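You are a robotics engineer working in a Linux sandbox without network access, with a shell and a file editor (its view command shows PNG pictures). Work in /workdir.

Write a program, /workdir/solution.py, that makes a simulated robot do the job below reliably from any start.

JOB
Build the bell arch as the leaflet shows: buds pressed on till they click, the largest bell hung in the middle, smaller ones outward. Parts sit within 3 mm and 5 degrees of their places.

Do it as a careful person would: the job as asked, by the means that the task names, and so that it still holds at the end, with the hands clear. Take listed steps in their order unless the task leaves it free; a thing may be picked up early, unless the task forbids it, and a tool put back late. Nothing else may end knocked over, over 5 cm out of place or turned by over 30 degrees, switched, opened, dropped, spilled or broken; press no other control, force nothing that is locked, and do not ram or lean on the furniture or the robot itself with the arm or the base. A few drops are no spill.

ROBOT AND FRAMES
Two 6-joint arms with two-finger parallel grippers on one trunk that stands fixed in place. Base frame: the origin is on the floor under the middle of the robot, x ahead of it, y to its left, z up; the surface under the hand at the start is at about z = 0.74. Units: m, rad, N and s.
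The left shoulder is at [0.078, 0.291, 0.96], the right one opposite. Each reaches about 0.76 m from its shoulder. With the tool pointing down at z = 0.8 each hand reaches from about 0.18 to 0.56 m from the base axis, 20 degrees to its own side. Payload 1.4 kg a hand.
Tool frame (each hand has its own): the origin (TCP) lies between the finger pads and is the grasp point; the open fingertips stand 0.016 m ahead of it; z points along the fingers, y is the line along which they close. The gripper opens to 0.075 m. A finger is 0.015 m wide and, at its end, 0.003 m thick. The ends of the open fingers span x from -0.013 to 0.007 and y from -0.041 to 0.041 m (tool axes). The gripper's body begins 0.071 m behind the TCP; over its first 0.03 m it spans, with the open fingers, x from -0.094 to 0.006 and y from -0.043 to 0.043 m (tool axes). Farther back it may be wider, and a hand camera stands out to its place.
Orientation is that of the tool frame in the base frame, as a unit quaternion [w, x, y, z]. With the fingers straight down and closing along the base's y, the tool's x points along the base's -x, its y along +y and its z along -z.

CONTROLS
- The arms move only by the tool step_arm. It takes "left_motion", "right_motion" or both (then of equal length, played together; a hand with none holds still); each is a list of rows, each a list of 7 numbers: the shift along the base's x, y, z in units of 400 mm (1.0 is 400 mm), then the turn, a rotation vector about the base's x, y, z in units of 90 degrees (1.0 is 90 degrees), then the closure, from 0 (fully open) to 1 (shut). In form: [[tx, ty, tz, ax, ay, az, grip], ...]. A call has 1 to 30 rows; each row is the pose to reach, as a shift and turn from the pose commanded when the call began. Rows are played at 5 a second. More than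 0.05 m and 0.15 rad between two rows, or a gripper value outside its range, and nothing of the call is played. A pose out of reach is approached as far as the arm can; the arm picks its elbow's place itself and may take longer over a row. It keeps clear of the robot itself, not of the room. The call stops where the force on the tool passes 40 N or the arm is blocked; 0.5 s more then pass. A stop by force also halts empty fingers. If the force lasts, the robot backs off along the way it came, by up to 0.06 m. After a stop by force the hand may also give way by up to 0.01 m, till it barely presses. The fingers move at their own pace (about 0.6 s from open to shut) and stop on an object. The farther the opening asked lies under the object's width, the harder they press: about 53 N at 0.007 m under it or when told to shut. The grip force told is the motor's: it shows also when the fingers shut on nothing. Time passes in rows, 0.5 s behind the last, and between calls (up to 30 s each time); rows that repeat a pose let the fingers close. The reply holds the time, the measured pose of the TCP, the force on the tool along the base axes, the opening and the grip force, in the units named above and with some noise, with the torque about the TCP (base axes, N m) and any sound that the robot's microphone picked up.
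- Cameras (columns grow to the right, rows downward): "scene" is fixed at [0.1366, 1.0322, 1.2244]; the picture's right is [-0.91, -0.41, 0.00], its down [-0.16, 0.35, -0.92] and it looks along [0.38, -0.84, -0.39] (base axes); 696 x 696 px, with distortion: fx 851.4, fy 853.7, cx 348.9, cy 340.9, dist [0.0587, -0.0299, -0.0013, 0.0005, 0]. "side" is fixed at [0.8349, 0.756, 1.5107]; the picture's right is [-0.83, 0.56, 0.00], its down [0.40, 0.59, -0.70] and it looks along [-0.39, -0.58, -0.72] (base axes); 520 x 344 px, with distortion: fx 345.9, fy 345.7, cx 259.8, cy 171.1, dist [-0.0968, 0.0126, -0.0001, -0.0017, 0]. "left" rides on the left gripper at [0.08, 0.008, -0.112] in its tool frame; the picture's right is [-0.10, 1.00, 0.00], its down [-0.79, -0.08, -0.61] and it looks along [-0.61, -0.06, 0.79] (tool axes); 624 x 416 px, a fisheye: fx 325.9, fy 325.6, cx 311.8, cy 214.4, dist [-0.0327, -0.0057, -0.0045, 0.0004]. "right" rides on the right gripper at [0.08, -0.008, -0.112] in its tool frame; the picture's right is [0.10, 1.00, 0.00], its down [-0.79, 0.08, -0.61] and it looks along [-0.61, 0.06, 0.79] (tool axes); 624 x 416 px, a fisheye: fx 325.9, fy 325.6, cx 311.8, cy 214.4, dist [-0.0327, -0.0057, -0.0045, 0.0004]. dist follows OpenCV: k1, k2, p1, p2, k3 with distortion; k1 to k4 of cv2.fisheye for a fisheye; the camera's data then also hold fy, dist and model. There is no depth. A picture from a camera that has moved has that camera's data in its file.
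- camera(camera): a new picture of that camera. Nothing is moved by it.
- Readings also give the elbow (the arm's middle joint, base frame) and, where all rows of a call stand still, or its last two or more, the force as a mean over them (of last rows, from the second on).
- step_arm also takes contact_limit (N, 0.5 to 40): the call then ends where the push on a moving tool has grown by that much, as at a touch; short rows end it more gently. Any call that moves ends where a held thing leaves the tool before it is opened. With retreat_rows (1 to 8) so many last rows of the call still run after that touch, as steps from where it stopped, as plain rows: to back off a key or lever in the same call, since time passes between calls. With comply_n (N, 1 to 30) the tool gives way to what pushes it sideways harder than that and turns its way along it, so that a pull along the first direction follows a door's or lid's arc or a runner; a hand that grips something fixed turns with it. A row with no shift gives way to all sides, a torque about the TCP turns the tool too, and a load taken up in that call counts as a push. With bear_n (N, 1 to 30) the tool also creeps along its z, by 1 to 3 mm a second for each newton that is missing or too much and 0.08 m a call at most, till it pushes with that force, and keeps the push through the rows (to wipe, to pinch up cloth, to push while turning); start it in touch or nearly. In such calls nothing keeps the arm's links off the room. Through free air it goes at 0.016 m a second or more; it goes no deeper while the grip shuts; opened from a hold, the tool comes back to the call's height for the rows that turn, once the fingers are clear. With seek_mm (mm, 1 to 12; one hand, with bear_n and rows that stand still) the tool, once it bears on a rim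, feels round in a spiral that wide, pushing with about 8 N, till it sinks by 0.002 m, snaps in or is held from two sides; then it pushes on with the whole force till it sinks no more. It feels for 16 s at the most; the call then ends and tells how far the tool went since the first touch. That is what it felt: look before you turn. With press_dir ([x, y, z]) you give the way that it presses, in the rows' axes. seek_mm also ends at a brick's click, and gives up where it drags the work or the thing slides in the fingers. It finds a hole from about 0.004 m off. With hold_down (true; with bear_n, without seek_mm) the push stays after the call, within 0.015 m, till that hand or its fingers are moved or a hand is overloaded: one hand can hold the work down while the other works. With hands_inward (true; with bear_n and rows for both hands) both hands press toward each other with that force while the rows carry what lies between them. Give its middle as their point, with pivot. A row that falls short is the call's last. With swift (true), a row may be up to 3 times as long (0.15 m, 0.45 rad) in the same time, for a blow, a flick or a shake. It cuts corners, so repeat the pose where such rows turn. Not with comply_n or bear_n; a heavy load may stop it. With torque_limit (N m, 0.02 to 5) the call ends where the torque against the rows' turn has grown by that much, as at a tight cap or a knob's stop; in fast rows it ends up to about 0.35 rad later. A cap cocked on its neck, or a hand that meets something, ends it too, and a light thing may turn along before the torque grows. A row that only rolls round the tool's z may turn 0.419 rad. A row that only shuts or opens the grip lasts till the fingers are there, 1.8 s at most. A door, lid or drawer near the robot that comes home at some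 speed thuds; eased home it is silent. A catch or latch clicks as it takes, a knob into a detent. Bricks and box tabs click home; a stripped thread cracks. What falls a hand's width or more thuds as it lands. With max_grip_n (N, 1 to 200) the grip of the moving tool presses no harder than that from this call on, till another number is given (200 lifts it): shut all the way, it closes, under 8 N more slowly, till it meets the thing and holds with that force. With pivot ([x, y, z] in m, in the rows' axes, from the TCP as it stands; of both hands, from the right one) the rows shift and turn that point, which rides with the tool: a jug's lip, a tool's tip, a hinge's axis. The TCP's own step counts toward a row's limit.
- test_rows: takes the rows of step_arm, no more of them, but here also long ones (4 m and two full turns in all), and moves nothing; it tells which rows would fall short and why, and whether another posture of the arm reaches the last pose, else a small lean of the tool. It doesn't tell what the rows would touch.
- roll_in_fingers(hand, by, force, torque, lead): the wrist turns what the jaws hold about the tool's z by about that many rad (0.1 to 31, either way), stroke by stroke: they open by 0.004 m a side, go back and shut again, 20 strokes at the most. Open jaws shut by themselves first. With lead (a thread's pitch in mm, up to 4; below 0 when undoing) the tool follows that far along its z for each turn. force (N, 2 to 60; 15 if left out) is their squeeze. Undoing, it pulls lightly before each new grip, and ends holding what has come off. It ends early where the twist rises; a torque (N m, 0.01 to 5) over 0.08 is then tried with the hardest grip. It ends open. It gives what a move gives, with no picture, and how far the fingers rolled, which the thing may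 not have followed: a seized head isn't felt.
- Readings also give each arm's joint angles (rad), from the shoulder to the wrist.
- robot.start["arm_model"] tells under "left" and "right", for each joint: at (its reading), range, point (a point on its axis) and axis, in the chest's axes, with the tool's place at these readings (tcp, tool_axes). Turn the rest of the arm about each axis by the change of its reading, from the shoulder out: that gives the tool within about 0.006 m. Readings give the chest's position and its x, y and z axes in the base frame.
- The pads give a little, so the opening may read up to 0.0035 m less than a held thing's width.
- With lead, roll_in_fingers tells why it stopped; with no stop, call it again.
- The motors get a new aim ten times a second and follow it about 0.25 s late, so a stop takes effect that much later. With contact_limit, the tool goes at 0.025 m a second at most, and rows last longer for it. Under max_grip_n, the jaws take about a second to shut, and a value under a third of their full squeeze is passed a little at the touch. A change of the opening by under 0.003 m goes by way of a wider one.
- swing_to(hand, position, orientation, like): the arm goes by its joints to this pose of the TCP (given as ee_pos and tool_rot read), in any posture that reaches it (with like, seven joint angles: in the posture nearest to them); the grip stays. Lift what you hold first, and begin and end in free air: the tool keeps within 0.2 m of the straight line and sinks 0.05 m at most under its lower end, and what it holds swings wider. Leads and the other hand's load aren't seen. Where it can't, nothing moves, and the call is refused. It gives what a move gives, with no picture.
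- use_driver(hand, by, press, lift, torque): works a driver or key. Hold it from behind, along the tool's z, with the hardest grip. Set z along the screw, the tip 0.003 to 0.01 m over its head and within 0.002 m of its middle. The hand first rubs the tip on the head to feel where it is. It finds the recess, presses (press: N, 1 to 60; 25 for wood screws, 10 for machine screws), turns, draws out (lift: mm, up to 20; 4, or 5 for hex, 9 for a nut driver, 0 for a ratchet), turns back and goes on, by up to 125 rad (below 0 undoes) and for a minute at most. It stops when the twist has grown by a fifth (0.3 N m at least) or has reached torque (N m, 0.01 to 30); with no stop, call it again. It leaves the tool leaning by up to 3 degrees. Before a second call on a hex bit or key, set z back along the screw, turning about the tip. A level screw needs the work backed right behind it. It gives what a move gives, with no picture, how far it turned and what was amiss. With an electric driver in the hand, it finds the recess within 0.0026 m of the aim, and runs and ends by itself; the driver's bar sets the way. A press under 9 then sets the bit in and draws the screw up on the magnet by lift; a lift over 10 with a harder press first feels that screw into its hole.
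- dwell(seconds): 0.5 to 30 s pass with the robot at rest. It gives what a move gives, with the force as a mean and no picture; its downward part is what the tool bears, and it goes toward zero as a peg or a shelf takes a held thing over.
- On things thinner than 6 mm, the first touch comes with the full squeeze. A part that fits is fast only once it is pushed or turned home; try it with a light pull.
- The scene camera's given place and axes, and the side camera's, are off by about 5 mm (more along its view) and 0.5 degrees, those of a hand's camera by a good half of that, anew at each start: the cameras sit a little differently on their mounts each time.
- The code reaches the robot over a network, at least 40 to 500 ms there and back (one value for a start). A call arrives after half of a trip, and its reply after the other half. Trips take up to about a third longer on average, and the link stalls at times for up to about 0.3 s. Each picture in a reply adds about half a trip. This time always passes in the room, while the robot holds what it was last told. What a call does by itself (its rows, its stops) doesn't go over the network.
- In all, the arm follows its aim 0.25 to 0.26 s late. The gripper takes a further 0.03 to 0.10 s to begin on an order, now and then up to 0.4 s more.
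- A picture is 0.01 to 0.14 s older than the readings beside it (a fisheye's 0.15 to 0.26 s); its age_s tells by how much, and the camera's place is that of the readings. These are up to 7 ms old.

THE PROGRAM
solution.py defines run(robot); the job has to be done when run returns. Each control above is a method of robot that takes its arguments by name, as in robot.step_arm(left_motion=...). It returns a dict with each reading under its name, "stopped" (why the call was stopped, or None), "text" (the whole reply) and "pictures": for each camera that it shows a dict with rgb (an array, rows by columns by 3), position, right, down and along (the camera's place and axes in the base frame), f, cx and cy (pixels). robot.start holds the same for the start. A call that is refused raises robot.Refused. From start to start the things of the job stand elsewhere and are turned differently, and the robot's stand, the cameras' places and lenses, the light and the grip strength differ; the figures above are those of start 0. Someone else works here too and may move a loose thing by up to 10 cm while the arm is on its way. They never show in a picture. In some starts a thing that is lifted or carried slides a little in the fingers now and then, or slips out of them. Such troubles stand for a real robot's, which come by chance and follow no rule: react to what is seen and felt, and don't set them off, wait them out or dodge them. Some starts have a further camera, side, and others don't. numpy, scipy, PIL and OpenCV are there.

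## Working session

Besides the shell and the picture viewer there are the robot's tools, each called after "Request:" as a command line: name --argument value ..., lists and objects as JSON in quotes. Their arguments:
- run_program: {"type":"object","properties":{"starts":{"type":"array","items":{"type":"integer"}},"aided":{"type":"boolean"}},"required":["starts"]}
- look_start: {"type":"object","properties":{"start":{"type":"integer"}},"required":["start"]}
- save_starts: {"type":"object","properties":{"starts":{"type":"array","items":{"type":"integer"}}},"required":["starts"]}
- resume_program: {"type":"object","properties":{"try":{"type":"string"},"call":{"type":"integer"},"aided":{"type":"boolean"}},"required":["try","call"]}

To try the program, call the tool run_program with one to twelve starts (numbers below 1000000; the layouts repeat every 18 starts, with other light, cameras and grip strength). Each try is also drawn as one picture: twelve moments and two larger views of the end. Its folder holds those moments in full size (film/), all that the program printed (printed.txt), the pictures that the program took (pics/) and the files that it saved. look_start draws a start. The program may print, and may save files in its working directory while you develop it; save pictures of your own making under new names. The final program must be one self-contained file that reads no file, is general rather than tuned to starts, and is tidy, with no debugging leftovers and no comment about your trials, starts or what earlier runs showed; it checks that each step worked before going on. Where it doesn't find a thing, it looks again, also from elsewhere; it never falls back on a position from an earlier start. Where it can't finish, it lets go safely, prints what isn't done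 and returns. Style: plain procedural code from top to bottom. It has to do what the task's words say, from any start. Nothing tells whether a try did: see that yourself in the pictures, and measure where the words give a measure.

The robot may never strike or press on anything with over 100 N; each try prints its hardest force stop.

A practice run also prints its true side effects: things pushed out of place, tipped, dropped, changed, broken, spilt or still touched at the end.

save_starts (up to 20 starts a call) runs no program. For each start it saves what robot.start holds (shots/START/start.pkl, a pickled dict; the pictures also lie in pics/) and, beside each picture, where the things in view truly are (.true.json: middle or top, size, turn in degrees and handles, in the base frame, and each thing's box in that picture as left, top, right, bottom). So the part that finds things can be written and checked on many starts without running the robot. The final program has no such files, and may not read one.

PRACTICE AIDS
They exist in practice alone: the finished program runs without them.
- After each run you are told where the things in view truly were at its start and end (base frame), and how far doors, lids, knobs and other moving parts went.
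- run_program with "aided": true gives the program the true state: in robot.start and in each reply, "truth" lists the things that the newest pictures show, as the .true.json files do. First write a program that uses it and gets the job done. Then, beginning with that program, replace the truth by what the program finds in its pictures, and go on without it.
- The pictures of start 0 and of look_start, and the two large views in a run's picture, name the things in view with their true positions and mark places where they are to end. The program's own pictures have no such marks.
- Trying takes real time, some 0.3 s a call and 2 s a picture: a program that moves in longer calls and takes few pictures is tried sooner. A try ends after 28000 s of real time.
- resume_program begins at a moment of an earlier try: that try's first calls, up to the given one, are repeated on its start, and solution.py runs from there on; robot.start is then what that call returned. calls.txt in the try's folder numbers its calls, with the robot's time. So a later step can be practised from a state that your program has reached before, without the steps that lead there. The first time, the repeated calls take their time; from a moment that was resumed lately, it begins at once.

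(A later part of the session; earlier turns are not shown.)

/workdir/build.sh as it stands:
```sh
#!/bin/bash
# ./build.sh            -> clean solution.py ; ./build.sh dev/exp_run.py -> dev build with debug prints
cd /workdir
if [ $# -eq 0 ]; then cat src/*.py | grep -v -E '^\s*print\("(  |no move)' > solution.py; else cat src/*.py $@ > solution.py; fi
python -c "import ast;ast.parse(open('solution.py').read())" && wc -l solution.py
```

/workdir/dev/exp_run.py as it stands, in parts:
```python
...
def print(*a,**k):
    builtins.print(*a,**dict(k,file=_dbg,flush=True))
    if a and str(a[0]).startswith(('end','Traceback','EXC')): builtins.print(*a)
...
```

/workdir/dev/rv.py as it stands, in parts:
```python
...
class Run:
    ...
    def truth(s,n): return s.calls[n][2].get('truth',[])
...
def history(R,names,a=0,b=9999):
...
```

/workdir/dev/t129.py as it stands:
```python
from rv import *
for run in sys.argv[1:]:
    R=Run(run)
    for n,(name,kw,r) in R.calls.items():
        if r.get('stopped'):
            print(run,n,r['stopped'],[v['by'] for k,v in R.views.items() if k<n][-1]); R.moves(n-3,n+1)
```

Request:
run_program --starts '[219,237,217,220,221,225,226,231,242,250,251,236]' --aided false

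```text
start 219: the program ran to its end; ended at 844 s after 492 calls; force stops 1, the hardest at 40 N; side effects: none; picture: runs/029_start219/film.png
truly, at the start (base frame, m): rosewood plinth middle [0.383, 0.059, 0.775], turned -91.0 degrees; turned post middle [0.532, 0.236, 0.755], turned 27.0 degrees; turned post middle [0.298, -0.049, 0.847], turned 146.0 degrees; lintel middle [0.229, 0.062, 0.799], turned -91.0 degrees; tiny brass bell middle [0.185, -0.188, 0.78], turned -114.0 degrees; small brass bell middle [0.463, 0.47, 0.783], turned -12.0 degrees; medium brass bell middle [0.339, -0.332, 0.786], turned 92.0 degrees; large brass bell middle [0.369, 0.515, 0.777], turned -119.0 degrees; medium brass bell middle [0.205, 0.353, 0.786], turned -48.0 degrees; small brass bell middle [0.324, -0.184, 0.783], turned 37.0 degrees; tiny brass bell middle [0.273, -0.42, 0.747], turned -51.0 degrees; brass bud middle [0.27, 0.391, 0.778], turned 93.0 degrees; brass bud middle [0.481, -0.263, 0.76], turned -128.0 degrees; blue felt board middle [0.313, 0.06, 0.755], turned -91.0 degrees; bell arch leaflet middle [0.67, 0.253, 0.873], turned -74.0 degrees
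truly, at the end (base frame, m): rosewood plinth middle [0.383, 0.059, 0.775], turned -91.0 degrees; turned post middle [0.405, 0.224, 0.862], turned -33.0 degrees; turned post middle [0.399, -0.106, 0.862], turned 125.0 degrees; lintel middle [0.382, 0.059, 0.95], turned -91.0 degrees; tiny brass bell middle [0.368, 0.189, 0.91], turned 89.0 degrees; small brass bell middle [0.364, -0.026, 0.907], turned -91.0 degrees; medium brass bell middle [0.364, 0.017, 0.905], turned 89.0 degrees; large brass bell middle [0.365, 0.06, 0.902], turned 89.0 degrees; medium brass bell middle [0.366, 0.103, 0.905], turned -91.0 degrees; small brass bell middle [0.367, 0.145, 0.907], turned 89.0 degrees; tiny brass bell middle [0.363, -0.069, 0.91], turned -91.0 degrees; brass bud middle [0.405, 0.224, 0.961], turned -53.0 degrees; brass bud middle [0.399, -0.106, 0.961], turned -36.0 degrees

start 237: the program ran to its end; ended at 1161 s after 571 calls; force stops 1, the hardest at 40 N; side effects: none; picture: runs/029_start237/film.png
truly, at the start (base frame, m): rosewood plinth middle [0.383, 0.059, 0.775], turned -91.0 degrees; turned post middle [0.532, 0.236, 0.755], turned 27.0 degrees; turned post middle [0.298, -0.05, 0.847], turned 146.0 degrees; lintel middle [0.229, 0.062, 0.799], turned -91.0 degrees; tiny brass bell middle [0.185, -0.188, 0.78], turned -114.0 degrees; small brass bell middle [0.463, 0.469, 0.783], turned -12.0 degrees; medium brass bell middle [0.339, -0.332, 0.786], turned 92.0 degrees; large brass bell middle [0.37, 0.515, 0.777], turned -119.0 degrees; medium brass bell middle [0.205, 0.353, 0.786], turned -48.0 degrees; small brass bell middle [0.324, -0.184, 0.783], turned 37.0 degrees; tiny brass bell middle [0.273, -0.42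, 0.747], turned -51.0 degrees; brass bud middle [0.271, 0.391, 0.778], turned 93.0 degrees; brass bud middle [0.481, -0.263, 0.76], turned -128.0 degrees; blue felt board middle [0.313, 0.06, 0.755], turned -91.0 degrees; bell arch leaflet middle [0.67, 0.253, 0.873], turned -74.0 degrees
truly, at the end (base frame, m): rosewood plinth middle [0.383, 0.059, 0.775], turned -91.0 degrees; turned post middle [0.405, 0.223, 0.862], turned -15.0 degrees; turned post middle [0.399, -0.106, 0.862], turned 127.0 degrees; lintel middle [0.383, 0.058, 0.95], turned -91.0 degrees; tiny brass bell middle [0.367, 0.188, 0.91], turned 89.0 degrees; small brass bell middle [0.363, -0.027, 0.907], turned -91.0 degrees; medium brass bell middle [0.364, 0.015, 0.905], turned 89.0 degrees; large brass bell middle [0.365, 0.059, 0.902], turned 89.0 degrees; medium brass bell middle [0.366, 0.102, 0.905], turned 89.0 degrees; small brass bell middle [0.367, 0.145, 0.907], turned 89.0 degrees; tiny brass bell middle [0.363, -0.07, 0.91], turned 89.0 degrees; brass bud middle [0.405, 0.223, 0.961], turned -78.0 degrees; brass bud middle [0.399, -0.106, 0.961], turned -38.0 degrees

start 217: the program ran to its end; ended at 1059 s after 569 calls; force stops 0; side effects: none; picture: runs/029_start217/film.png
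truly, at the start (base frame, m): rosewood plinth middle [0.446, 0.08, 0.775], turned -87.0 degrees; turned post middle [0.429, 0.489, 0.847], turned -4.0 degrees; turned post middle [0.525, -0.202, 0.847], turned 152.0 degrees; lintel middle [0.292, 0.039, 0.79], turned 93.0 degrees; tiny brass bell middle [0.301, -0.189, 0.78], turned 151.0 degrees; small brass bell middle [0.346, 0.446, 0.783], turned -150.0 degrees; medium brass bell middle [0.417, -0.296, 0.786], turned 168.0 degrees; large brass bell middle [0.577, 0.35, 0.752], turned 75.0 degrees; medium brass bell middle [0.264, 0.414, 0.786], turned -102.0 degrees; small brass bell middle [0.592, -0.063, 0.748], turned -98.0 degrees; tiny brass bell middle [0.362, -0.299, 0.78], turned 160.0 degrees; brass bud middle [0.234, 0.307, 0.778], turned 88.0 degrees; brass bud middle [0.282, -0.324, 0.778], turned 61.0 degrees; blue felt board middle [0.376, 0.076, 0.755], turned -87.0 degrees
truly, at the end (base frame, m): rosewood plinth middle [0.446, 0.08, 0.775], turned -87.0 degrees; turned post middle [0.456, 0.246, 0.862], turned -40.0 degrees; turned post middle [0.473, -0.084, 0.862], turned 166.0 degrees; lintel middle [0.445, 0.079, 0.95], turned -87.0 degrees; tiny brass bell middle [0.435, -0.051, 0.91], turned 93.0 degrees; small brass bell middle [0.423, 0.164, 0.907], turned -87.0 degrees; medium brass bell middle [0.43, 0.036, 0.905], turned 93.0 degrees; large brass bell middle [0.428, 0.078, 0.902], turned 93.0 degrees; medium brass bell middle [0.426, 0.122, 0.905], turned -87.0 degrees; small brass bell middle [0.432, -0.007, 0.907], turned -87.0 degrees; tiny brass bell middle [0.421, 0.207, 0.91], turned -87.0 degrees; brass bud middle [0.456, 0.246, 0.961], turned -58.0 degrees; brass bud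 middle [0.473, -0.084, 0.961], turned -153.0 degrees

start 220: the program ran to its end; ended at 717 s after 416 calls; force stops 0; side effects: none; picture: runs/029_start220/film.png
truly, at the start (base frame, m): rosewood plinth middle [0.453, 0.21, 0.775], turned -91.0 degrees; turned post middle [0.429, 0.545, 0.847], turned 161.0 degrees; turned post middle [0.49, -0.182, 0.847], turned 98.0 degrees; lintel middle [0.298, 0.241, 0.79], turned 94.0 degrees; tiny brass bell middle [0.279, -0.037, 0.78], turned -91.0 degrees; small brass bell middle [0.523, 0.532, 0.783], turned -98.0 degrees; medium brass bell middle [0.423, -0.172, 0.786], turned 30.0 degrees; large brass bell middle [0.456, 0.609, 0.789], turned 111.0 degrees; medium brass bell middle [0.385, 0.607, 0.786], turned 63.0 degrees; small brass bell middle [0.322, -0.004, 0.783], turned -179.0 degrees; tiny brass bell middle [0.399, -0.108, 0.78], turned -40.0 degrees; brass bud middle [0.381, 0.373, 0.778], turned -79.0 degrees; brass bud middle [0.318, -0.182, 0.778], turned 101.0 degrees; blue felt board middle [0.383, 0.211, 0.755], turned -91.0 degrees
truly, at the end (base frame, m): rosewood plinth middle [0.453, 0.21, 0.775], turned -91.0 degrees; turned post middle [0.475, 0.374, 0.862], turned 140.0 degrees; turned post middle [0.469, 0.044, 0.862], turned 89.0 degrees; lintel middle [0.453, 0.21, 0.95], turned -91.0 degrees; tiny brass bell middle [0.438, 0.339, 0.91], turned -91.0 degrees; small brass bell middle [0.437, 0.296, 0.907], turned -91.0 degrees; medium brass bell middle [0.436, 0.253, 0.905], turned 89.0 degrees; large brass bell middle [0.435, 0.21, 0.902], turned 89.0 degrees; medium brass bell middle [0.435, 0.168, 0.905], turned 89.0 degrees; small brass bell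 middle [0.434, 0.124, 0.907], turned -91.0 degrees; tiny brass bell middle [0.433, 0.081, 0.91], turned -91.0 degrees; brass bud middle [0.475, 0.374, 0.961], turned 10.0 degrees; brass bud middle [0.469, 0.044, 0.961], turned 80.0 degrees; blue felt board middle [0.383, 0.211, 0.755], turned -91.0 degrees

start 221: the program ran to its end; ended at 1017 s after 528 calls; force stops 0; side effects: none; picture: runs/029_start221/film.png
truly, at the start (base frame, m): rosewood plinth middle [0.547, 0.086, 0.775], turned -90.0 degrees; turned post middle [0.473, 0.354, 0.847], turned -161.0 degrees; turned post middle [0.4, -0.321, 0.847], turned 96.0 degrees; lintel middle [0.395, 0.137, 0.79], turned 87.0 degrees; tiny brass bell middle [0.376, -0.163, 0.78], turned -90.0 degrees; small brass bell middle [0.635, 0.383, 0.783], turned -166.0 degrees; medium brass bell middle [0.618, -0.299, 0.786], turned -2.0 degrees; large brass bell middle [0.431, 0.486, 0.789], turned 157.0 degrees; medium brass bell middle [0.342, 0.39, 0.786], turned 34.0 degrees; small brass bell middle [0.631, -0.032, 0.783], turned -33.0 degrees; tiny brass bell middle [0.439, -0.267, 0.78], turned -114.0 degrees; brass bud middle [0.524, 0.369, 0.778], turned -36.0 degrees; brass bud middle [0.526, -0.188, 0.778], turned 112.0 degrees
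truly, at the end (base frame, m): rosewood plinth middle [0.547, 0.086, 0.775], turned -90.0 degrees; turned post middle [0.566, 0.251, 0.862], turned 176.0 degrees; turned post middle [0.565, -0.079, 0.862], turned 166.0 degrees; lintel middle [0.546, 0.086, 0.95], turned -90.0 degrees; tiny brass bell middle [0.529, 0.215, 0.91], turned -90.0 degrees; small brass bell middle [0.529, 0.172, 0.907], turned -90.0 degrees; medium brass bell middle [0.529, 0.043, 0.905], turned 90.0 degrees; large brass bell middle [0.529, 0.086, 0.902], turned 90.0 degrees; medium brass bell middle [0.529, 0.129, 0.905], turned 90.0 degrees; small brass bell middle [0.529, 0.0, 0.907], turned -90.0 degrees; tiny brass bell middle [0.528, -0.043, 0.91], turned -90.0 degrees; brass bud middle [0.566, 0.251, 0.961], turned -117.0 degrees; brass bud middle [0.565, -0.079, 0.961], turned 37.0 degrees

start 225: the program ran to its end; ended at 818 s after 487 calls; force stops 0; side effects: none; picture: runs/029_start225/film.png
truly, at the start (base frame, m): rosewood plinth middle [0.44, 0.066, 0.775], turned -90.0 degrees; turned post middle [0.525, 0.39, 0.847], turned -169.0 degrees; turned post middle [0.419, -0.257, 0.847], turned -163.0 degrees; lintel middle [0.285, 0.066, 0.799], turned -90.0 degrees; tiny brass bell middle [0.27, -0.184, 0.78], turned -90.0 degrees; small brass bell middle [0.291, 0.416, 0.783], turned 71.0 degrees; medium brass bell middle [0.383, -0.316, 0.786], turned -166.0 degrees; large brass bell middle [0.346, 0.337, 0.789], turned -59.0 degrees; medium brass bell middle [0.267, 0.34, 0.786], turned -147.0 degrees; small brass bell middle [0.562, -0.03, 0.765], turned 12.0 degrees; tiny brass bell middle [0.292, -0.334, 0.78], turned -115.0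 degrees; brass bud middle [0.221, 0.175, 0.778], turned 178.0 degrees; brass bud middle [0.434, -0.343, 0.778], turned 9.0 degrees; blue felt board middle [0.37, 0.066, 0.755], turned -90.0 degrees
truly, at the end (base frame, m): rosewood plinth middle [0.44, 0.066, 0.775], turned -90.0 degrees; turned post middle [0.458, 0.23, 0.862], turned 169.0 degrees; turned post middle [0.458, -0.099, 0.862], turned -144.0 degrees; lintel middle [0.439, 0.065, 0.95], turned -90.0 degrees; tiny brass bell middle [0.422, -0.064, 0.91], turned -90.0 degrees; small brass bell middle [0.422, 0.151, 0.907], turned 90.0 degrees; medium brass bell middle [0.422, 0.022, 0.905], turned -90.0 degrees; large brass bell middle [0.422, 0.065, 0.902], turned -90.0 degrees; medium brass bell middle [0.422, 0.108, 0.905], turned -90.0 degrees; small brass bell middle [0.422, -0.021, 0.907], turned -90.0 degrees; tiny brass bell middle [0.422, 0.194, 0.91], turned -90.0 degrees; brass bud middle [0.458, 0.23, 0.961], turned -62.0 degrees; brass bud middle [0.458, -0.099, 0.961], turned 110.0 degrees

start 226: the program ran to its end; ended at 955 s after 480 calls; force stops 0; side effects: none; picture: runs/029_start226/film.png
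truly, at the start (base frame, m): rosewood plinth middle [0.379, 0.038, 0.775], turned -89.0 degrees; turned post middle [0.226, 0.425, 0.847], turned 18.0 degrees; turned post middle [0.517, -0.324, 0.83], turned -156.0 degrees; lintel middle [0.224, 0.036, 0.799], turned -89.0 degrees; tiny brass bell middle [0.206, -0.235, 0.78], turned -11.0 degrees; small brass bell middle [0.462, 0.228, 0.783], turned 38.0 degrees; medium brass bell middle [0.359, -0.265, 0.786], turned -98.0 degrees; large brass bell middle [0.423, 0.463, 0.789], turned 174.0 degrees; medium brass bell middle [0.273, 0.293, 0.786], turned -41.0 degrees; small brass bell middle [0.288, -0.202, 0.783], turned -99.0 degrees; tiny brass bell middle [0.304, -0.332, 0.78], turned -144.0 degrees; brass bud middle [0.462, 0.15, 0.778], turned -33.0 degrees; brass bud middle [0.514, -0.249, 0.76], turned 131.0 degrees; blue felt board middle [0.309, 0.037, 0.755], turned -89.0 degrees; bell arch leaflet middle [0.634, 0.26, 0.873], turned -81.0 degrees
truly, at the end (base frame, m): rosewood plinth middle [0.379, 0.038, 0.775], turned -89.0 degrees; turned post middle [0.394, 0.203, 0.862], turned -38.0 degrees; turned post middle [0.4, -0.127, 0.862], turned -123.0 degrees; lintel middle [0.378, 0.038, 0.95], turned -89.0 degrees; tiny brass bell middle [0.358, 0.167, 0.91], turned 91.0 degrees; small brass bell middle [0.359, 0.124, 0.907], turned 91.0 degrees; medium brass bell middle [0.361, -0.005, 0.905], turned -89.0 degrees; large brass bell middle [0.36, 0.038, 0.902], turned 91.0 degrees; medium brass bell middle [0.36, 0.081, 0.905], turned 91.0 degrees; small brass bell middle [0.362, -0.048, 0.907], turned -89.0 degrees; tiny brass bell middle [0.363, -0.091, 0.91], turned -89.0 degrees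; brass bud middle [0.394, 0.203, 0.961], turned -20.0 degrees; brass bud middle [0.4, -0.127, 0.961], turned -154.0 degrees

start 231: the program ran to its end; ended at 987 s after 542 calls; force stops 0; side effects: none; picture: runs/029_start231/film.png
truly, at the start (base frame, m): rosewood plinth middle [0.483, 0.047, 0.775], turned -92.0 degrees; turned post middle [0.514, 0.452, 0.847], turned -35.0 degrees; turned post middle [0.415, -0.351, 0.847], turned 117.0 degrees; lintel middle [0.329, 0.052, 0.799], turned -92.0 degrees; tiny brass bell middle [0.306, -0.198, 0.78], turned -92.0 degrees; small brass bell middle [0.452, 0.442, 0.783], turned -167.0 degrees; medium brass bell middle [0.561, -0.232, 0.786], turned 115.0 degrees; large brass bell middle [0.366, 0.435, 0.789], turned 51.0 degrees; medium brass bell middle [0.399, 0.126, 0.786], turned -105.0 degrees; small brass bell middle [0.284, -0.262, 0.783], turned -158.0 degrees; tiny brass bell middle [0.35, -0.326, 0.78], turned -80.0 degrees; brass bud middle [0.476, 0.345, 0.778], turned -128.0 degrees; brass bud middle [0.547, -0.305, 0.778], turned 36.0 degrees; blue felt board middle [0.413, 0.049, 0.755], turned -92.0 degrees
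truly, at the end (base frame, m): rosewood plinth middle [0.483, 0.047, 0.775], turned -92.0 degrees; turned post middle [0.507, 0.212, 0.862], turned -66.0 degrees; turned post middle [0.497, -0.118, 0.862], turned 139.0 degrees; lintel middle [0.483, 0.047, 0.95], turned -92.0 degrees; tiny brass bell middle [0.469, 0.177, 0.91], turned 88.0 degrees; small brass bell middle [0.463, -0.038, 0.907], turned 88.0 degrees; medium brass bell middle [0.464, 0.005, 0.905], turned 88.0 degrees; large brass bell middle [0.465, 0.047, 0.902], turned 88.0 degrees; medium brass bell middle [0.467, 0.09, 0.905], turned -92.0 degrees; small brass bell middle [0.468, 0.134, 0.907], turned -92.0 degrees; tiny brass bell middle [0.461, -0.081, 0.91], turned -92.0 degrees; brass bud middle [0.507, 0.212, 0.961], turned 165.0 degrees; brass bud middle [0.497, -0.118, 0.961], turned 131.0 degrees

start 242: the program ran to its end; ended at 921 s after 475 calls; force stops 0; side effects: none; picture: runs/029_start242/film.png
truly, at the start (base frame, m): rosewood plinth middle [0.39, 0.245, 0.775], turned -88.0 degrees; turned post middle [0.541, 0.192, 0.755], turned 33.0 degrees; turned post middle [0.232, -0.01, 0.847], turned 88.0 degrees; lintel middle [0.235, 0.241, 0.799], turned -88.0 degrees; tiny brass bell middle [0.233, -0.108, 0.78], turned 14.0 degrees; small brass bell middle [0.266, 0.657, 0.783], turned -23.0 degrees; medium brass bell middle [0.442, -0.072, 0.786], turned 179.0 degrees; large brass bell middle [0.193, 0.619, 0.789], turned 103.0 degrees; medium brass bell middle [0.283, 0.59, 0.786], turned 164.0 degrees; small brass bell middle [0.306, -0.007, 0.783], turned -88.0 degrees; tiny brass bell middle [0.27, -0.15, 0.78], turned 23.0 degrees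; brass bud middle [0.374, 0.525, 0.778], turned -126.0 degrees; brass bud middle [0.324, -0.155, 0.778], turned -120.0 degrees; blue felt board middle [0.32, 0.244, 0.755], turned -88.0 degrees
truly, at the end (base frame, m): rosewood plinth middle [0.39, 0.245, 0.775], turned -88.0 degrees; turned post middle [0.404, 0.411, 0.862], turned -148.0 degrees; turned post middle [0.413, 0.081, 0.862], turned 118.0 degrees; lintel middle [0.389, 0.245, 0.95], turned -88.0 degrees; tiny brass bell middle [0.375, 0.116, 0.91], turned -88.0 degrees; small brass bell middle [0.369, 0.33, 0.907], turned -88.0 degrees; medium brass bell middle [0.373, 0.201, 0.905], turned -87.0 degrees; large brass bell middle [0.372, 0.245, 0.902], turned 92.0 degrees; medium brass bell middle [0.37, 0.288, 0.905], turned 92.0 degrees; small brass bell middle [0.374, 0.159, 0.907], turned -88.0 degrees; tiny brass bell middle [0.368, 0.374, 0.91], turned 92.0 degrees; brass bud middle [0.404, 0.411, 0.961], turned -73.0 degrees; brass bud middle [0.413, 0.081, 0.961], turned -142.0 degrees; blue felt board middle [0.32, 0.244, 0.755], turned -88.0 degrees

start 250: the program ran to its end; ended at 889 s after 475 calls; force stops 0; side effects: none; picture: runs/029_start250/film.png
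truly, at the start (base frame, m): rosewood plinth middle [0.394, 0.248, 0.775], turned -90.0 degrees; turned post middle [0.377, 0.781, 0.754], turned -7.0 degrees; turned post middle [0.302, 0.144, 0.847], turned -78.0 degrees; lintel middle [0.24, 0.248, 0.799], turned -90.0 degrees; tiny brass bell middle [0.227, 0.022, 0.78], turned 91.0 degrees; small brass bell middle [0.242, 0.622, 0.783], turned 30.0 degrees; medium brass bell middle [0.269, -0.133, 0.786], turned 33.0 degrees; large brass bell middle [0.36, 0.568, 0.789], turned 145.0 degrees; medium brass bell middle [0.194, 0.559, 0.786], turned -82.0 degrees; small brass bell middle [0.323, 0.014, 0.783], turned -178.0 degrees; tiny brass bell middle [0.373, -0.11, 0.78], turned 84.0 degrees; brass bud middle [0.508, 0.432, 0.751], turned -89.0 degrees; brass bud middle [0.36, -0.035, 0.778], turned -101.0 degrees; blue felt board middle [0.324, 0.248, 0.755], turned -90.0 degrees; bell arch leaflet middle [0.621, 0.448, 0.873], turned -90.0 degrees
truly, at the end (base frame, m): rosewood plinth middle [0.394, 0.248, 0.775], turned -90.0 degrees; turned post middle [0.412, 0.083, 0.862], turned 9.0 degrees; turned post middle [0.413, 0.413, 0.862], turned -29.0 degrees; lintel middle [0.393, 0.248, 0.95], turned -90.0 degrees; tiny brass bell middle [0.375, 0.118, 0.91], turned 90.0 degrees; small brass bell middle [0.376, 0.162, 0.907], turned -90.0 degrees; medium brass bell middle [0.376, 0.204, 0.905], turned 90.0 degrees; large brass bell middle [0.376, 0.248, 0.902], turned 90.0 degrees; medium brass bell middle [0.376, 0.291, 0.905], turned -90.0 degrees; small brass bell middle [0.376, 0.334, 0.907], turned -90.0 degrees; tiny brass bell middle [0.376, 0.377, 0.91], turned 90.0 degrees; brass bud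 middle [0.412, 0.413, 0.961], turned 72.0 degrees; brass bud middle [0.412, 0.083, 0.961], turned -138.0 degrees; blue felt board middle [0.324, 0.248, 0.755], turned -90.0 degrees; bell arch leaflet middle [0.621, 0.448, 0.873], turned -90.0 degrees

start 251: the program ran to its end; ended at 1075 s after 625 calls; force stops 0; side effects: none; picture: runs/029_start251/film.png
truly, at the start (base frame, m): rosewood plinth middle [0.376, 0.201, 0.775], turned -89.0 degrees; turned post middle [0.446, 0.592, 0.847], turned 163.0 degrees; turned post middle [0.519, 0.092, 0.83], turned 34.0 degrees; lintel middle [0.221, 0.199, 0.799], turned -89.0 degrees; tiny brass bell middle [0.193, -0.018, 0.78], turned 54.0 degrees; small brass bell middle [0.244, 0.453, 0.783], turned 79.0 degrees; medium brass bell middle [0.53, -0.178, 0.75], turned -98.0 degrees; large brass bell middle [0.376, 0.693, 0.752], turned 6.0 degrees; medium brass bell middle [0.415, 0.536, 0.786], turned 145.0 degrees; small brass bell middle [0.289, -0.05, 0.783], turned -89.0 degrees; tiny brass bell middle [0.369, -0.155, 0.78], turned -46.0 degrees; brass bud middle [0.335, 0.529, 0.778], turned 33.0 degrees; brass bud middle [0.251, -0.207, 0.778], turned 61.0 degrees; blue felt board middle [0.306, 0.2, 0.755], turned -89.0 degrees; bell arch leaflet middle [0.639, 0.371, 0.873], turned -95.0 degrees
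truly, at the end (base frame, m): rosewood plinth middle [0.376, 0.201, 0.775], turned -89.0 degrees; turned post middle [0.392, 0.367, 0.862], turned 135.0 degrees; turned post middle [0.397, 0.037, 0.862], turned 13.0 degrees; lintel middle [0.375, 0.202, 0.95], turned -89.0 degrees; tiny brass bell middle [0.356, 0.331, 0.91], turned 91.0 degrees; small brass bell middle [0.357, 0.287, 0.907], turned -89.0 degrees; medium brass bell middle [0.358, 0.158, 0.905], turned 91.0 degrees; large brass bell middle [0.358, 0.201, 0.902], turned 91.0 degrees; medium brass bell middle [0.357, 0.245, 0.905], turned 91.0 degrees; small brass bell middle [0.359, 0.116, 0.907], turned -89.0 degrees; tiny brass bell middle [0.36, 0.073, 0.91], turned -89.0 degrees; brass bud middle [0.392, 0.367, 0.961], turned 152.0 degrees; brass bud middle [0.397, 0.037, 0.961], turned 52.0 degrees; blue felt board middle [0.306, 0.2, 0.755], turned -89.0 degrees

start 236: the program ran to its end; ended at 988 s after 571 calls; force stops 0; side effects: none; picture: runs/029_start236/film.png
truly, at the start (base frame, m): rosewood plinth middle [0.459, 0.2, 0.775], turned 101.0 degrees; turned post middle [0.526, 0.557, 0.847], turned 60.0 degrees; turned post middle [0.432, -0.178, 0.847], turned 116.0 degrees; lintel middle [0.29, 0.209, 0.799], turned -90.0 degrees; tiny brass bell middle [0.289, -0.066, 0.78], turned -146.0 degrees; small brass bell middle [0.286, 0.511, 0.783], turned 148.0 degrees; medium brass bell middle [0.492, -0.192, 0.786], turned 3.0 degrees; large brass bell middle [0.457, 0.701, 0.752], turned -4.0 degrees; medium brass bell middle [0.347, 0.562, 0.786], turned -80.0 degrees; small brass bell middle [0.274, -0.012, 0.783], turned 115.0 degrees; tiny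 brass bell middle [0.355, -0.21, 0.78], turned -50.0 degrees; brass bud middle [0.426, 0.548, 0.778], turned 46.0 degrees; brass bud middle [0.568, -0.093, 0.75], turned 76.0 degrees; blue felt board middle [0.374, 0.21, 0.755], turned -90.0 degrees
truly, at the end (base frame, m): rosewood plinth middle [0.459, 0.2, 0.775], turned 101.0 degrees; turned post middle [0.409, 0.359, 0.862], turned 42.0 degrees; turned post middle [0.473, 0.035, 0.862], turned 138.0 degrees; lintel middle [0.46, 0.2, 0.95], turned 101.0 degrees; tiny brass bell middle [0.453, 0.33, 0.91], turned -79.0 degrees; small brass bell middle [0.461, 0.288, 0.907], turned 101.0 degrees; medium brass bell middle [0.486, 0.161, 0.905], turned 101.0 degrees; large brass bell middle [0.478, 0.203, 0.902], turned -79.0 degrees; medium brass bell middle [0.469, 0.245, 0.905], turned -79.0 degrees; small brass bell middle [0.495, 0.119, 0.907], turned -79.0 degrees; tiny brass bell middle [0.503, 0.077, 0.91], turned -79.0 degrees; brass bud middle [0.473, 0.035, 0.961], turned -62.0 degrees; brass bud middle [0.409, 0.359, 0.961], turned 9.0 degrees; blue felt board middle [0.374, 0.21, 0.755], turned -90.0 degrees
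```

```bash
cd /workdir; for r in 219 237; do ls runs/029_start$r; cat runs/029_start$r/printed.txt; grep -v -E '^[0-9]+ [0-9.]+ s (step_arm|camera)$' runs/029_start$r/calls.txt | head; ls runs/029_start$r/pics/*.png | tail -32 | xargs -n1 basename | tr '\n' ' '; echo; done; for r in runs/029_*; do echo $r $(cat $r/printed.txt); done; cat runs/029_start219/pics/$(ls runs/029_start219/pics | grep json | tail -1)
```

```text
calls.txt
film
film.png
pics
printed.txt
solution.py
413_right.png 421_right.png 424_right.png 429_right.png 433_left.png 435_left.png 442_left.png 445_left.png 450_left.png 453_left.png 457_right.png 459_right.png 467_right.png 469_right.png 474_right.png 477_right.png 479_right.png 481_right.png 487_right.png 489_right.png 494_right.png 498_left.png 500_left.png 509_left.png 512_left.png 514_left.png 520_left.png 523_left.png 525_left.png 531_left.png 536_left.png 538_left.png 
calls.txt
film
film.png
pics
printed.txt
solution.py
497_right.png 501_left.png 503_left.png 506_left.png 514_left.png 517_left.png 522_left.png 525_left.png 529_right.png 531_right.png 538_right.png 540_right.png 545_right.png 547_right.png 549_right.png 559_right.png 561_right.png 564_right.png 570_right.png 573_right.png 579_right.png 581_right.png 583_right.png 590_right.png 593_right.png 596_right.png 598_right.png 605_right.png 609_right.png 612_left.png 617_left.png 622_left.png 
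runs/029_start217
runs/029_start219
runs/029_start220
runs/029_start221
runs/029_start225
runs/029_start226
runs/029_start231
runs/029_start236
runs/029_start237
runs/029_start242
runs/029_start250
runs/029_start251
{"position": [0.2098, 0.0284, 1.0106], "right": [0.5915, 0.8011, 0.0915], "down": [0.2663, -0.3013, 0.9157], "along": [0.7611, -0.5172, -0.3915], "f": 325.9, "cx": 311.8, "cy": 214.4, "fy": 325.6, "dist": [-0.0327, -0.0057, -0.0045, 0.0004], "model": "fisheye", "age_s": 0.174}
```

View /workdir/runs/029_start237/film.png

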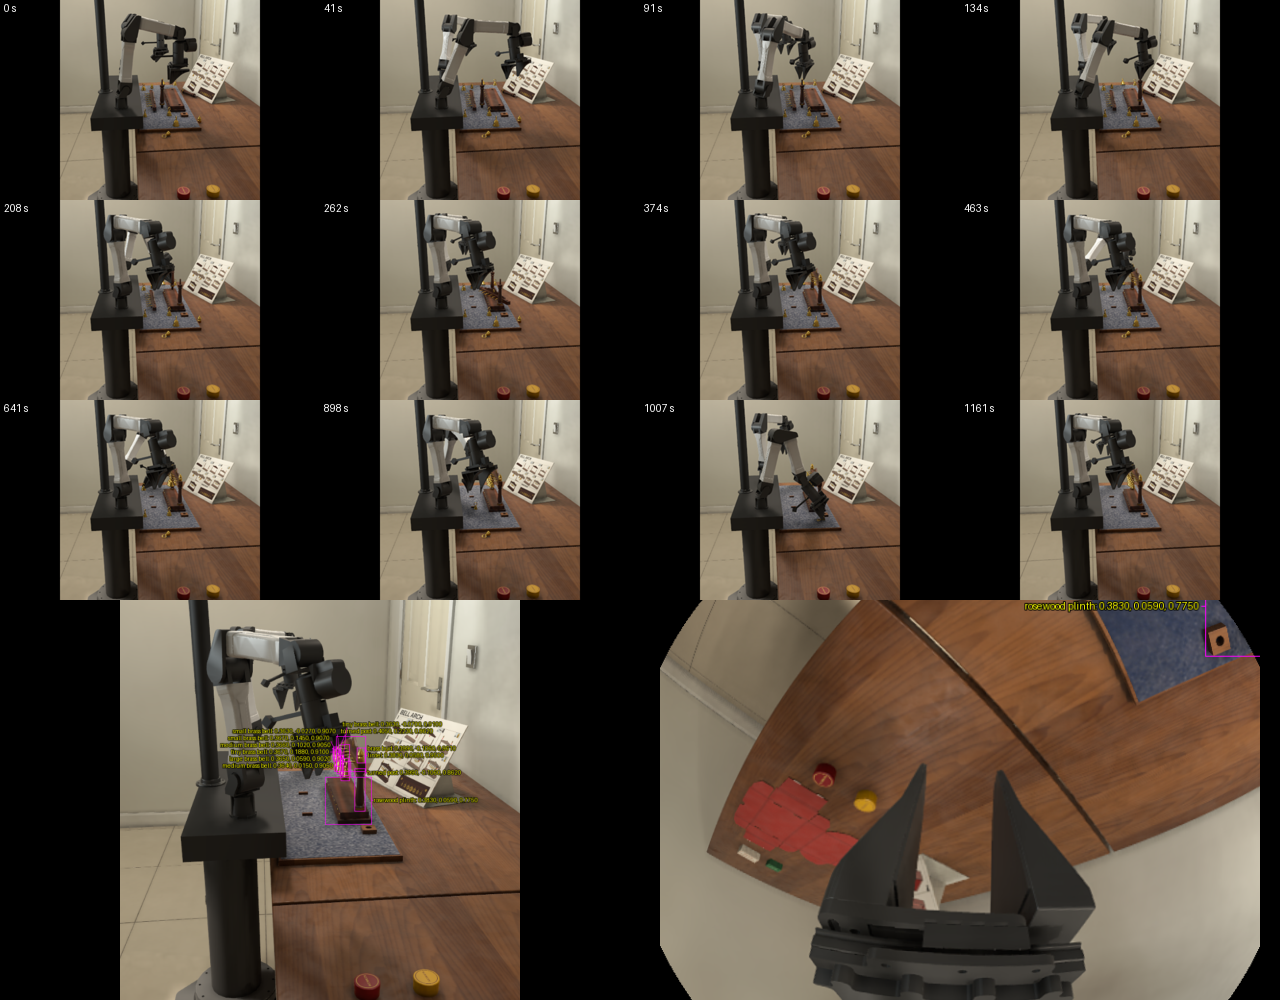

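```bash
cd /workdir && echo "resume=None" > dev/cfg.py && ./build.sh dev/exp_run.py; cd dev && python t129.py 026_start183 | cut -c1-200
```

```text
2590 solution.py
026_start183 639 stopped in row 3 (right hand): the force on the tool passed its limit at 40 N (the readings are from after the stop); the commanded pose is now the measured one ['do_move', 'take', 'a
636 r 3 [ 24.8  -0.8 -11.5] [0.2 2.1 0.7] -> [ 369.  -267.2  794.8] F [-3.8, 0.6, 2.3] w 41.6   
637 camera
638 r 3 [  7.4  -0.7 -13.2] [-4.7  0.3 -0.1] -> [ 375.9 -266.3  780.7] F [-3.7, -1.7, 2.3] w 41.6   
639 r 3 [  7.6  -4.2 -11.1] [1.3 0.4 0.2] -> [ 382.6 -266.5  778.8] F [-0.1, 0.7, 1.8] w 41.6 stopped in row 3 (right hand): the force on the tool passed its limit at 40 N (the readings are from after
640 r 2 [-0. -0. -0.] [-0.  0.  0.] -> [ 382.6 -266.5  778.9] F [-0.4, 0.7, -0.3] w 22.4  {'stops so far': '1, the hardest at 40 N'} {'max_grip_n': 20.0}
```

Request:
run_program --starts '[219,237]' --aided true

```text
start 219: the program ran to its end; ended at 801 s after 485 calls; force stops 2, the hardest at 40 N; side effects: none; picture: runs/030_start219/film.png
truly, at the start (base frame, m): rosewood plinth middle [0.383, 0.059, 0.775], turned -91.0 degrees; turned post middle [0.532, 0.236, 0.755], turned 27.0 degrees; turned post middle [0.298, -0.049, 0.847], turned 146.0 degrees; lintel middle [0.229, 0.062, 0.799], turned -91.0 degrees; tiny brass bell middle [0.185, -0.188, 0.78], turned -114.0 degrees; small brass bell middle [0.463, 0.47, 0.783], turned -12.0 degrees; medium brass bell middle [0.339, -0.332, 0.786], turned 92.0 degrees; large brass bell middle [0.369, 0.515, 0.777], turned -119.0 degrees; medium brass bell middle [0.205, 0.353, 0.786], turned -48.0 degrees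; small brass bell middle [0.324, -0.184, 0.783], turned 37.0 degrees; tiny brass bell middle [0.273, -0.42, 0.747], turned -51.0 degrees; brass bud middle [0.27, 0.391, 0.778], turned 93.0 degrees; brass bud middle [0.481, -0.263, 0.76], turned -128.0 degrees; blue felt board middle [0.313, 0.06, 0.755], turned -91.0 degrees; bell arch leaflet middle [0.67, 0.253, 0.873], turned -74.0 degrees
truly, at the end (base frame, m): rosewood plinth middle [0.383, 0.059, 0.775], turned -91.0 degrees; turned post middle [0.405, 0.224, 0.862], turned -17.0 degrees; turned post middle [0.399, -0.106, 0.862], turned 127.0 degrees; lintel middle [0.383, 0.059, 0.95], turned -91.0 degrees; tiny brass bell middle [0.367, 0.188, 0.91], turned 89.0 degrees; small brass bell middle [0.363, -0.026, 0.907], turned -91.0 degrees; medium brass bell middle [0.364, 0.017, 0.905], turned 89.0 degrees; large brass bell middle [0.365, 0.059, 0.902], turned 89.0 degrees; medium brass bell middle [0.366, 0.103, 0.905], turned -91.0 degrees; small brass bell middle [0.366, 0.145, 0.907], turned 89.0 degrees; tiny brass bell middle [0.362, -0.07, 0.91], turned 89.0 degrees; brass bud middle [0.405, 0.224, 0.961], turned -47.0 degrees; brass bud middle [0.399, -0.106, 0.961], turned -38.0 degrees
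end 485 800.8 1507 left []

start 237: the program ran to its end; ended at 1359 s after 629 calls; force stops 0; side effects: none; picture: runs/030_start237/film.png
truly, at the start (base frame, m): rosewood plinth middle [0.383, 0.059, 0.775], turned -91.0 degrees; turned post middle [0.532, 0.236, 0.755], turned 27.0 degrees; turned post middle [0.298, -0.05, 0.847], turned 146.0 degrees; lintel middle [0.229, 0.062, 0.799], turned -91.0 degrees; tiny brass bell middle [0.185, -0.188, 0.78], turned -114.0 degrees; small brass bell middle [0.463, 0.469, 0.783], turned -12.0 degrees; medium brass bell middle [0.339, -0.332, 0.786], turned 92.0 degrees; large brass bell middle [0.37, 0.515, 0.777], turned -119.0 degrees; medium brass bell middle [0.205, 0.353, 0.786], turned -48.0 degrees; small brass bell middle [0.324, -0.184, 0.783], turned 37.0 degrees; tiny brass bell middle [0.273, -0.42, 0.747], turned -51.0 degrees; brass bud middle [0.271, 0.391, 0.778], turned 93.0 degrees; brass bud middle [0.481, -0.263, 0.76], turned -128.0 degrees; blue felt board middle [0.313, 0.06, 0.755], turned -91.0 degrees; bell arch leaflet middle [0.67, 0.253, 0.873], turned -74.0 degrees
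truly, at the end (base frame, m): rosewood plinth middle [0.384, 0.059, 0.775], turned -91.0 degrees; turned post middle [0.405, 0.223, 0.862], turned -6.0 degrees; turned post middle [0.399, -0.107, 0.862], turned 127.0 degrees; lintel middle [0.383, 0.059, 0.95], turned -91.0 degrees; small brass bell middle [0.364, -0.027, 0.907], turned -91.0 degrees; medium brass bell middle [0.364, 0.016, 0.905], turned 89.0 degrees; large brass bell middle [0.365, 0.059, 0.902], turned 89.0 degrees; medium brass bell middle [0.366, 0.102, 0.905], turned -91.0 degrees; small brass bell middle [0.366, 0.145, 0.907], turned 89.0 degrees; tiny brass bell middle [0.363, -0.07, 0.91], turned 89.0 degrees; brass bud middle [0.405, 0.223, 0.961], turned -56.0 degrees; brass bud middle [0.399, -0.107, 0.961], turned -38.0 degrees
end 629 1358.8 2197 left []
```

```bash
cd /workdir && cp tmp/solution_v4.py solution.py && cd dev && python t129.py 030_start219 030_start237 | cut -c1-220; for r in 219 237; do grep -E '^#|blocked|unseen|reach|failed|LOSE' ../runs/030_start$r/dbg.txt | cut -c1-130; echo; done
```

```text
030_start219 161 stopped in row 3 (right hand): the force on the tool passed its limit at 40 N (the readings are from after the stop); the commanded pose is now the measured one ['do_move', 'take', 'approach']
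158 r 7 [ 28.9  10.2 -37.6] [ 0.1 -1.5  1.3] -> [ 464.4 -260.5  784.9] F [-4.6, -0.6, 1.4] w 39.4   
159 r 3 [-2.7 -4.7 -3.7] [-1.4  0.5 -0.7] -> [ 465.  -260.7  783.6] F [-4.4, -1.0, 0.8] w 39.4   
160 camera
161 r 3 [  8.4  -3.5 -13.7] [ 1.6  0.1 -0.1] -> [ 467.5 -262.2  772.1] F [0.5, 0.4, -0.8] w 39.4 stopped in row 3 (right hand): the force on the tool passed its limit at 40 N (the readings are from after the stop); the c
162 r 3 [ 16.7  -2.3 -17.7] [ 0.4 -0.6  0.5] -> [ 474.9 -264.9  757.6] F [-4.8, 0.7, 1.7] w 39.4  {'stops so far': '1, the hardest at 40 N'} 
030_start219 390 stopped in row 3 (right hand): the force on the tool passed its limit at 40 N (the readings are from after the stop); the commanded pose is now the measured one ['do_move', 'take', 'approach']
387 r 5 [ 32.6   0.1 -22. ] [-3.4  0.8  0.9] -> [ 368.  -269.4  792.4] F [-4.1, -1.3, 2.0] w 42.2  {'stops so far': '1, the hardest at 40 N'} 
388 camera
389 r 3 [  9.3  -1.8 -13.4] [-4.   1.1 -0.9] -> [ 379.  -271.4  780.8] F [-2.7, -1.1, 3.7] w 42.2  {'stops so far': '1, the hardest at 40 N'} 
390 r 3 [  6.7  -2.9 -11.5] [ 1.5  0.3 -0.2] -> [ 384.8 -271.5  776.5] F [0.0, 0.1, 1.3] w 42.2 stopped in row 3 (right hand): the force on the tool passed its limit at 40 N (the readings are from after the stop); the co
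391 r 2 [-0. -0. -0.] [-0.  0. -0.] -> [ 384.8 -271.8  776.6] F [0.8, 0.4, -0.5] w 22.3  {'stops so far': '2, the hardest at 40 N'} {'max_grip_n': 20.0}
030_start237 387 stopped in row 11 (right hand): the held thing left the tool; the commanded pose is now the measured one ['put_all_in', 'do_move', 'do_move']
384 r 7 [30.7 -5.3 41.8] [-0.4 -2.   1. ] -> [ 206.3 -190.8  812. ] F [-0.3, 0.6, -3.5] w 22.2   
385 camera
386 r 30 [ 54.5 119.2  74.4] [  5.  -30.3  89.4] -> [267.1 -72.5 902. ] F [0.6, -0.9, 2.2] w 21.1   
387 r 11 [-32.4 -75.3 -93. ] [-29.9  11.7  22.3] -> [ 239.7 -145.1  814. ] F [0.0, 1.2, 1.2] w 0.0 stopped in row 11 (right hand): the held thing left the tool; the commanded pose is now the measured one {'stopped in row
388 r 2 [-0. -0. -0.] [-0.  0. -0.] -> [ 239.7 -145.   814.1] F [0.8, 1.3, 1.6] w 0.0   
#28 t43 r86 post goal -1 right pin 10 p0.0 m0.1 from [297. -50. 839.]
#61 t107 r186 post goal 1 left belly 65 p0.0 m0.9 from [528. 243. 755.]
#101 t170 r287 lintel rest left crest 0 p0.0 m0.5 from [248.  62. 785.]
#119 t197 r331 lintel goal 0 right hooks 35 p0.0 m0.3 from [379.  57. 813.]
#155 t246 r443 bud goal -1 right base 30 p0.0 m0.2 from [ 481. -264.  755.]
  reach [ 3.  -1.6 -5. ] [ 0.5  0.4 -0.8]
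#182 t284 r519 bud goal 1 left base 30 p0.0 m0.2 from [271. 392. 773.]
#209 t325 r610 large rest left skirt 30 p0.0 m0.8 from [370. 508. 767.]
#229 t362 r673 large goal 0 left ring 30 p0.0 m0.2 from [354. 330. 777.]
#251 t392 r737 medium goal -1 right ring 30 p0.0 m0.5 from [ 339. -333.  773.]
#276 t430 r820 medium rest left skirt -37 p0.0 m0.8 from [204. 354. 773.]
#295 t462 r885 medium goal 1 left ring 20 p0.0 m0.5 from [274. 273. 774.]
#317 t491 r951 small goal 2 left ring 30 p0.0 m0.4 from [ 323. -184.  771.]
#339 t524 r1014 small goal -2 left ring 30 p0.0 m0.4 from [464. 471. 771.]
#362 t562 r1097 tiny rest right skirt -114 p0.0 m1.5 from [ 281. -414.  749.]
#384 t608 r1167 tiny rest right skirt -65 p-18.0 m1.1 from [ 384. -273.  767.]
  reach [ 1.  -2.6 -5.8] [0.  0.1 1.3]
#402 t645 r1227 tiny goal -3 right ring 40 p0.0 m0.4 from [ 383. -332.  770.]
#426 t680 r1300 tiny rest right skirt -28 p0.0 m0.8 from [ 183. -188.  769.]
#446 t723 r1374 tiny goal 3 left ring 40 p0.0 m0.4 from [230. -87. 772.]
#470 upright

#28 t52 r95 post goal -1 right pin 10 p0.0 m0.1 from [298. -50. 839.]
#64 t130 r216 post goal 1 left belly 65 p0.0 m0.9 from [528. 244. 755.]
#95 t191 r310 lintel rest left crest 0 p0.0 m0.5 from [249.  61. 785.]
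#113 t223 r369 lintel goal 0 right hooks 35 p0.0 m0.3 from [384.  57. 813.]
#152 t289 r509 bud goal -1 right base 30 p0.0 m0.2 from [ 482. -264.  755.]
#178 t334 r597 bud goal 1 left base 30 p0.0 m0.2 from [271. 392. 773.]
#206 t386 r708 large rest left skirt 30 p0.0 m0.8 from [370. 508. 767.]
#225 t429 r785 large goal 0 left ring 30 p0.0 m0.2 from [359. 329. 779.]
#250 t471 r868 medium goal -1 right ring 30 p0.0 m0.5 from [ 339. -333.  773.]
#275 t518 r965 medium rest left ring -10 p0.0 m0.8 from [205. 354. 773.]
#278 t534 r991 medium rest left skirt -28 p0.0 m0.9 from [203. 353. 773.]
#280 t542 r1009 medium rest left skirt -28 p0.0 m0.8 from [202. 355. 775.]
#282 t552 r1025 medium rest left skirt -28 p0.0 m0.9 from [202. 354. 775.]
#284 t560 r1041 medium rest left skirt -37 p0.0 m0.8 from [202. 355. 774.]
#302 t594 r1099 medium goal 1 left ring 30 p0.0 m0.4 from [277. 329. 776.]
#325 t635 r1164 small goal 2 left ring 30 p0.0 m0.4 from [ 324. -185.  771.]
#350 t682 r1240 small goal -2 left ring 30 p0.0 m0.4 from [464. 471. 771.]
#373 t727 r1322 tiny rest right skirt -28 p0.0 m0.8 from [ 183. -188.  770.]
  failed 0.0 []
  LOSE #391-396 tiny [ 235. -147.  804.] [ 239. -107.  769.]
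#396 t786 r1416 tiny rest left ring 0 p0.0 m0.6 from [ 239. -107.  769.]
  unseen
  LOSE #399-404 tiny [ 239. -107.  769.] [ 182. -117.  768.]
#404 t814 r1457 tiny rest left skirt -20 p-18.0 m0.9 from [ 182. -117.  769.]
#425 t866 r1529 tiny goal 3 left ring 40 p0.0 m0.4 from [232. -90. 770.]
#454 t912 r1626 tiny rest right skirt 100 p0.0 m1.5 from [ 282. -415.  749.]
#478 t970 r1717 tiny rest right skirt 79 p24.0 m1.2 from [ 268. -270.  767.]
#501 t1016 r1789 tiny goal -3 right ring 40 p0.0 m0.4 from [ 347. -269.  771.]
#523 upright
  LOSE #546-628 tiny [367. 189. 898.] False
```

```bash
cd /workdir && cmp solution.py runs/029_start219/solution.py && cmp solution.py tmp/solution_v4.py && echo "solution.py is the tested clean file"; tail -22 runs/030_start237/dbg.txt | cut -c1-150; cd dev && timeout 100 python - <<'EOF'
from rv import *
R=Run('030_start237'); history(R,['tiny'],425,640)
ks=[n for n in sorted(R.views) if n>=523]
print([(n,[ [round(v*1000) for v in t['centre']] for t in R.truth(n) if 'tiny' in t['name'] and t['centre'][1]>0]) for n in ks])
print([(n,r.get('heard')) for n,(a,b,r) in R.calls.items() if r.get('heard') and n>380])
EOF
```

```text
solution.py is the tested clean file
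  check tiny 0.71 126 [ 2.8 -0.  -0.6] [0.1 1.5 1.8]
#523 upright
  crest 1.713775048814157 left [ 0.7  0.  -0.7]
  lean 0.51 [-4.2  0.  -0.4]
  pushed [0.9 1.9 0.1] [-2.1  0.8  3.8]
  lean 0.47 [4.  0.3 0. ]
  lean 0.54 [ 0.5 -0.1 -0.5]
  check large 0.57 113 [ 3.9 -1.6 -2.7] [-0.4 -0.8 -0.3]
  check tiny 0.0 0 [0. 0. 0.] [0. 0. 0.]
  check tiny 0.55 96 [ 1.2 -1.   0.7] [-0.6 -3.1 -0.7]
  check medium 0.57 86 [ 2.6 -1.4 -1. ] [-0.6 -1.6  2.5]
  check small 0.59 46 [-0.3  1.7  0.5] [-4.2 -4.2  0.1]
  check small 0.62 111 [ 1.7  0.  -0.7] [ 0.  -2.2  0.1]
  check medium 0.58 113 [ 2.2 -0.1 -1. ] [-0.8 -2.4  2. ]
  check tiny 0.18 90 [ -0.3 -10.5  -0.5] [15.7 -8.5 13.4]
  check tiny 0.4 102 [ 9.3 -0.3  5.5] [ 3.8 15.4  4.1]
  check tiny 0.25 92 [7.8 2.  1.8] [2.9 2.7 7.5]
  check tiny 0.55 92 [ 9.8 -0.1  6.2] [1.4 3.  2.7]
  check tiny 0.62 108 [ 6.6 -1.   5.4] [ 0.8 -9.6  9.3]
  LOSE #546-628 tiny [367. 189. 898.] False
Not done: a tiny was not seen at its place
end 629 1358.8 2197 left []
425 ass bell [235, -90, 780] 180.0 0 | 425 ass bell [273, -420, 747] -51.0 102 | 437 ass bell [236, -92, 817] -180.0 1 | 440 ass bell [339, 188, 922] -86.0 2 | 443 ass bell [344, 188, 922] -90.0 2 | 451 ass bell [368, 186, 914] -91.0 2 | 454 ass bell [367, 188, 914] -91.0 3 | 470 ass bell [267, -421, 781] -64.0 104 | 473 ass bell [279, -268, 786] 90.0 105 | 478 ass bell [280, -268, 765] 91.0 104 | 493 ass bell [366, 188, 914] -91.0 3 | 493 ass bell [271, -267, 793] 89.0 102 | 495 ass bell [351, -267, 801] 157.0 23 | 501 ass bell [346, -273, 780] 157.0 0 | 512 ass bell [346, -273, 818] 157.0 0 | 515 ass bell [326, -67, 920] 86.0 1 | 520 ass bell [352, -69, 913] 87.0 1 | 523 ass bell [353, -70, 908] 89.0 0 | 531 ass bell [388, 187, 919] -89.0 3 | 531 ass bell [374, -70, 914] 89.0 1 | 536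 ass bell [375, 188, 915] -90.0 3 | 536 ass bell [363, -70, 910] 89.0 3 | 
[(523, [[366, 188, 914]]), (526, [[366, 188, 914]]), (531, [[388, 187, 919]]), (536, [[375, 188, 915]]), (538, [[375, 188, 915]]), (540, [[375, 188, 915]]), (542, [[375, 188, 915]]), (544, [[375, 188, 915]]), (546, [[375, 188, 915]]), (548, [[375, 188, 915]]), (550, [[375, 188, 915]]), (552, [[375, 188, 915]]), (554, [[375, 188, 915]]), (557, [[375, 188, 915]]), (559, [[375, 188, 915]]), (561, [[375, 188, 915]]), (563, [[375, 188, 915]]), (566, [[375, 188, 915]]), (568, [[375, 188, 915]]), (571, [[375, 188, 915]]), (573, [[375, 188, 915]]), (576, [[375, 188, 915]]), (578, [[375, 188, 915]]), (581, [[375, 188, 915]]), (583, [[375, 188, 915]]), (586, [[375, 188, 915]]), (588, [[375, 188, 915]]), (591, [[375, 188, 915]]), (593, [[375, 188, 915]]), (596, [[375, 188, 915]]), (599, [[375, 188, 915]]), (601, [[375, 188, 915]]), (603, [[375, 188, 915]]), (606, [[375, 188, 915]]), (608, [[375, 188, 915]]), (611, [[375, 188, 915]]), (613, [[375, 188, 915]]), (616, [[375, 188, 915]]), (618, [[375, 188, 915]]), (621, [[375, 188, 915]]), (623, [[375, 188, 915]]), (626, [[375, 188, 915]]), (628, [[375, 188, 915]])]
[]
```

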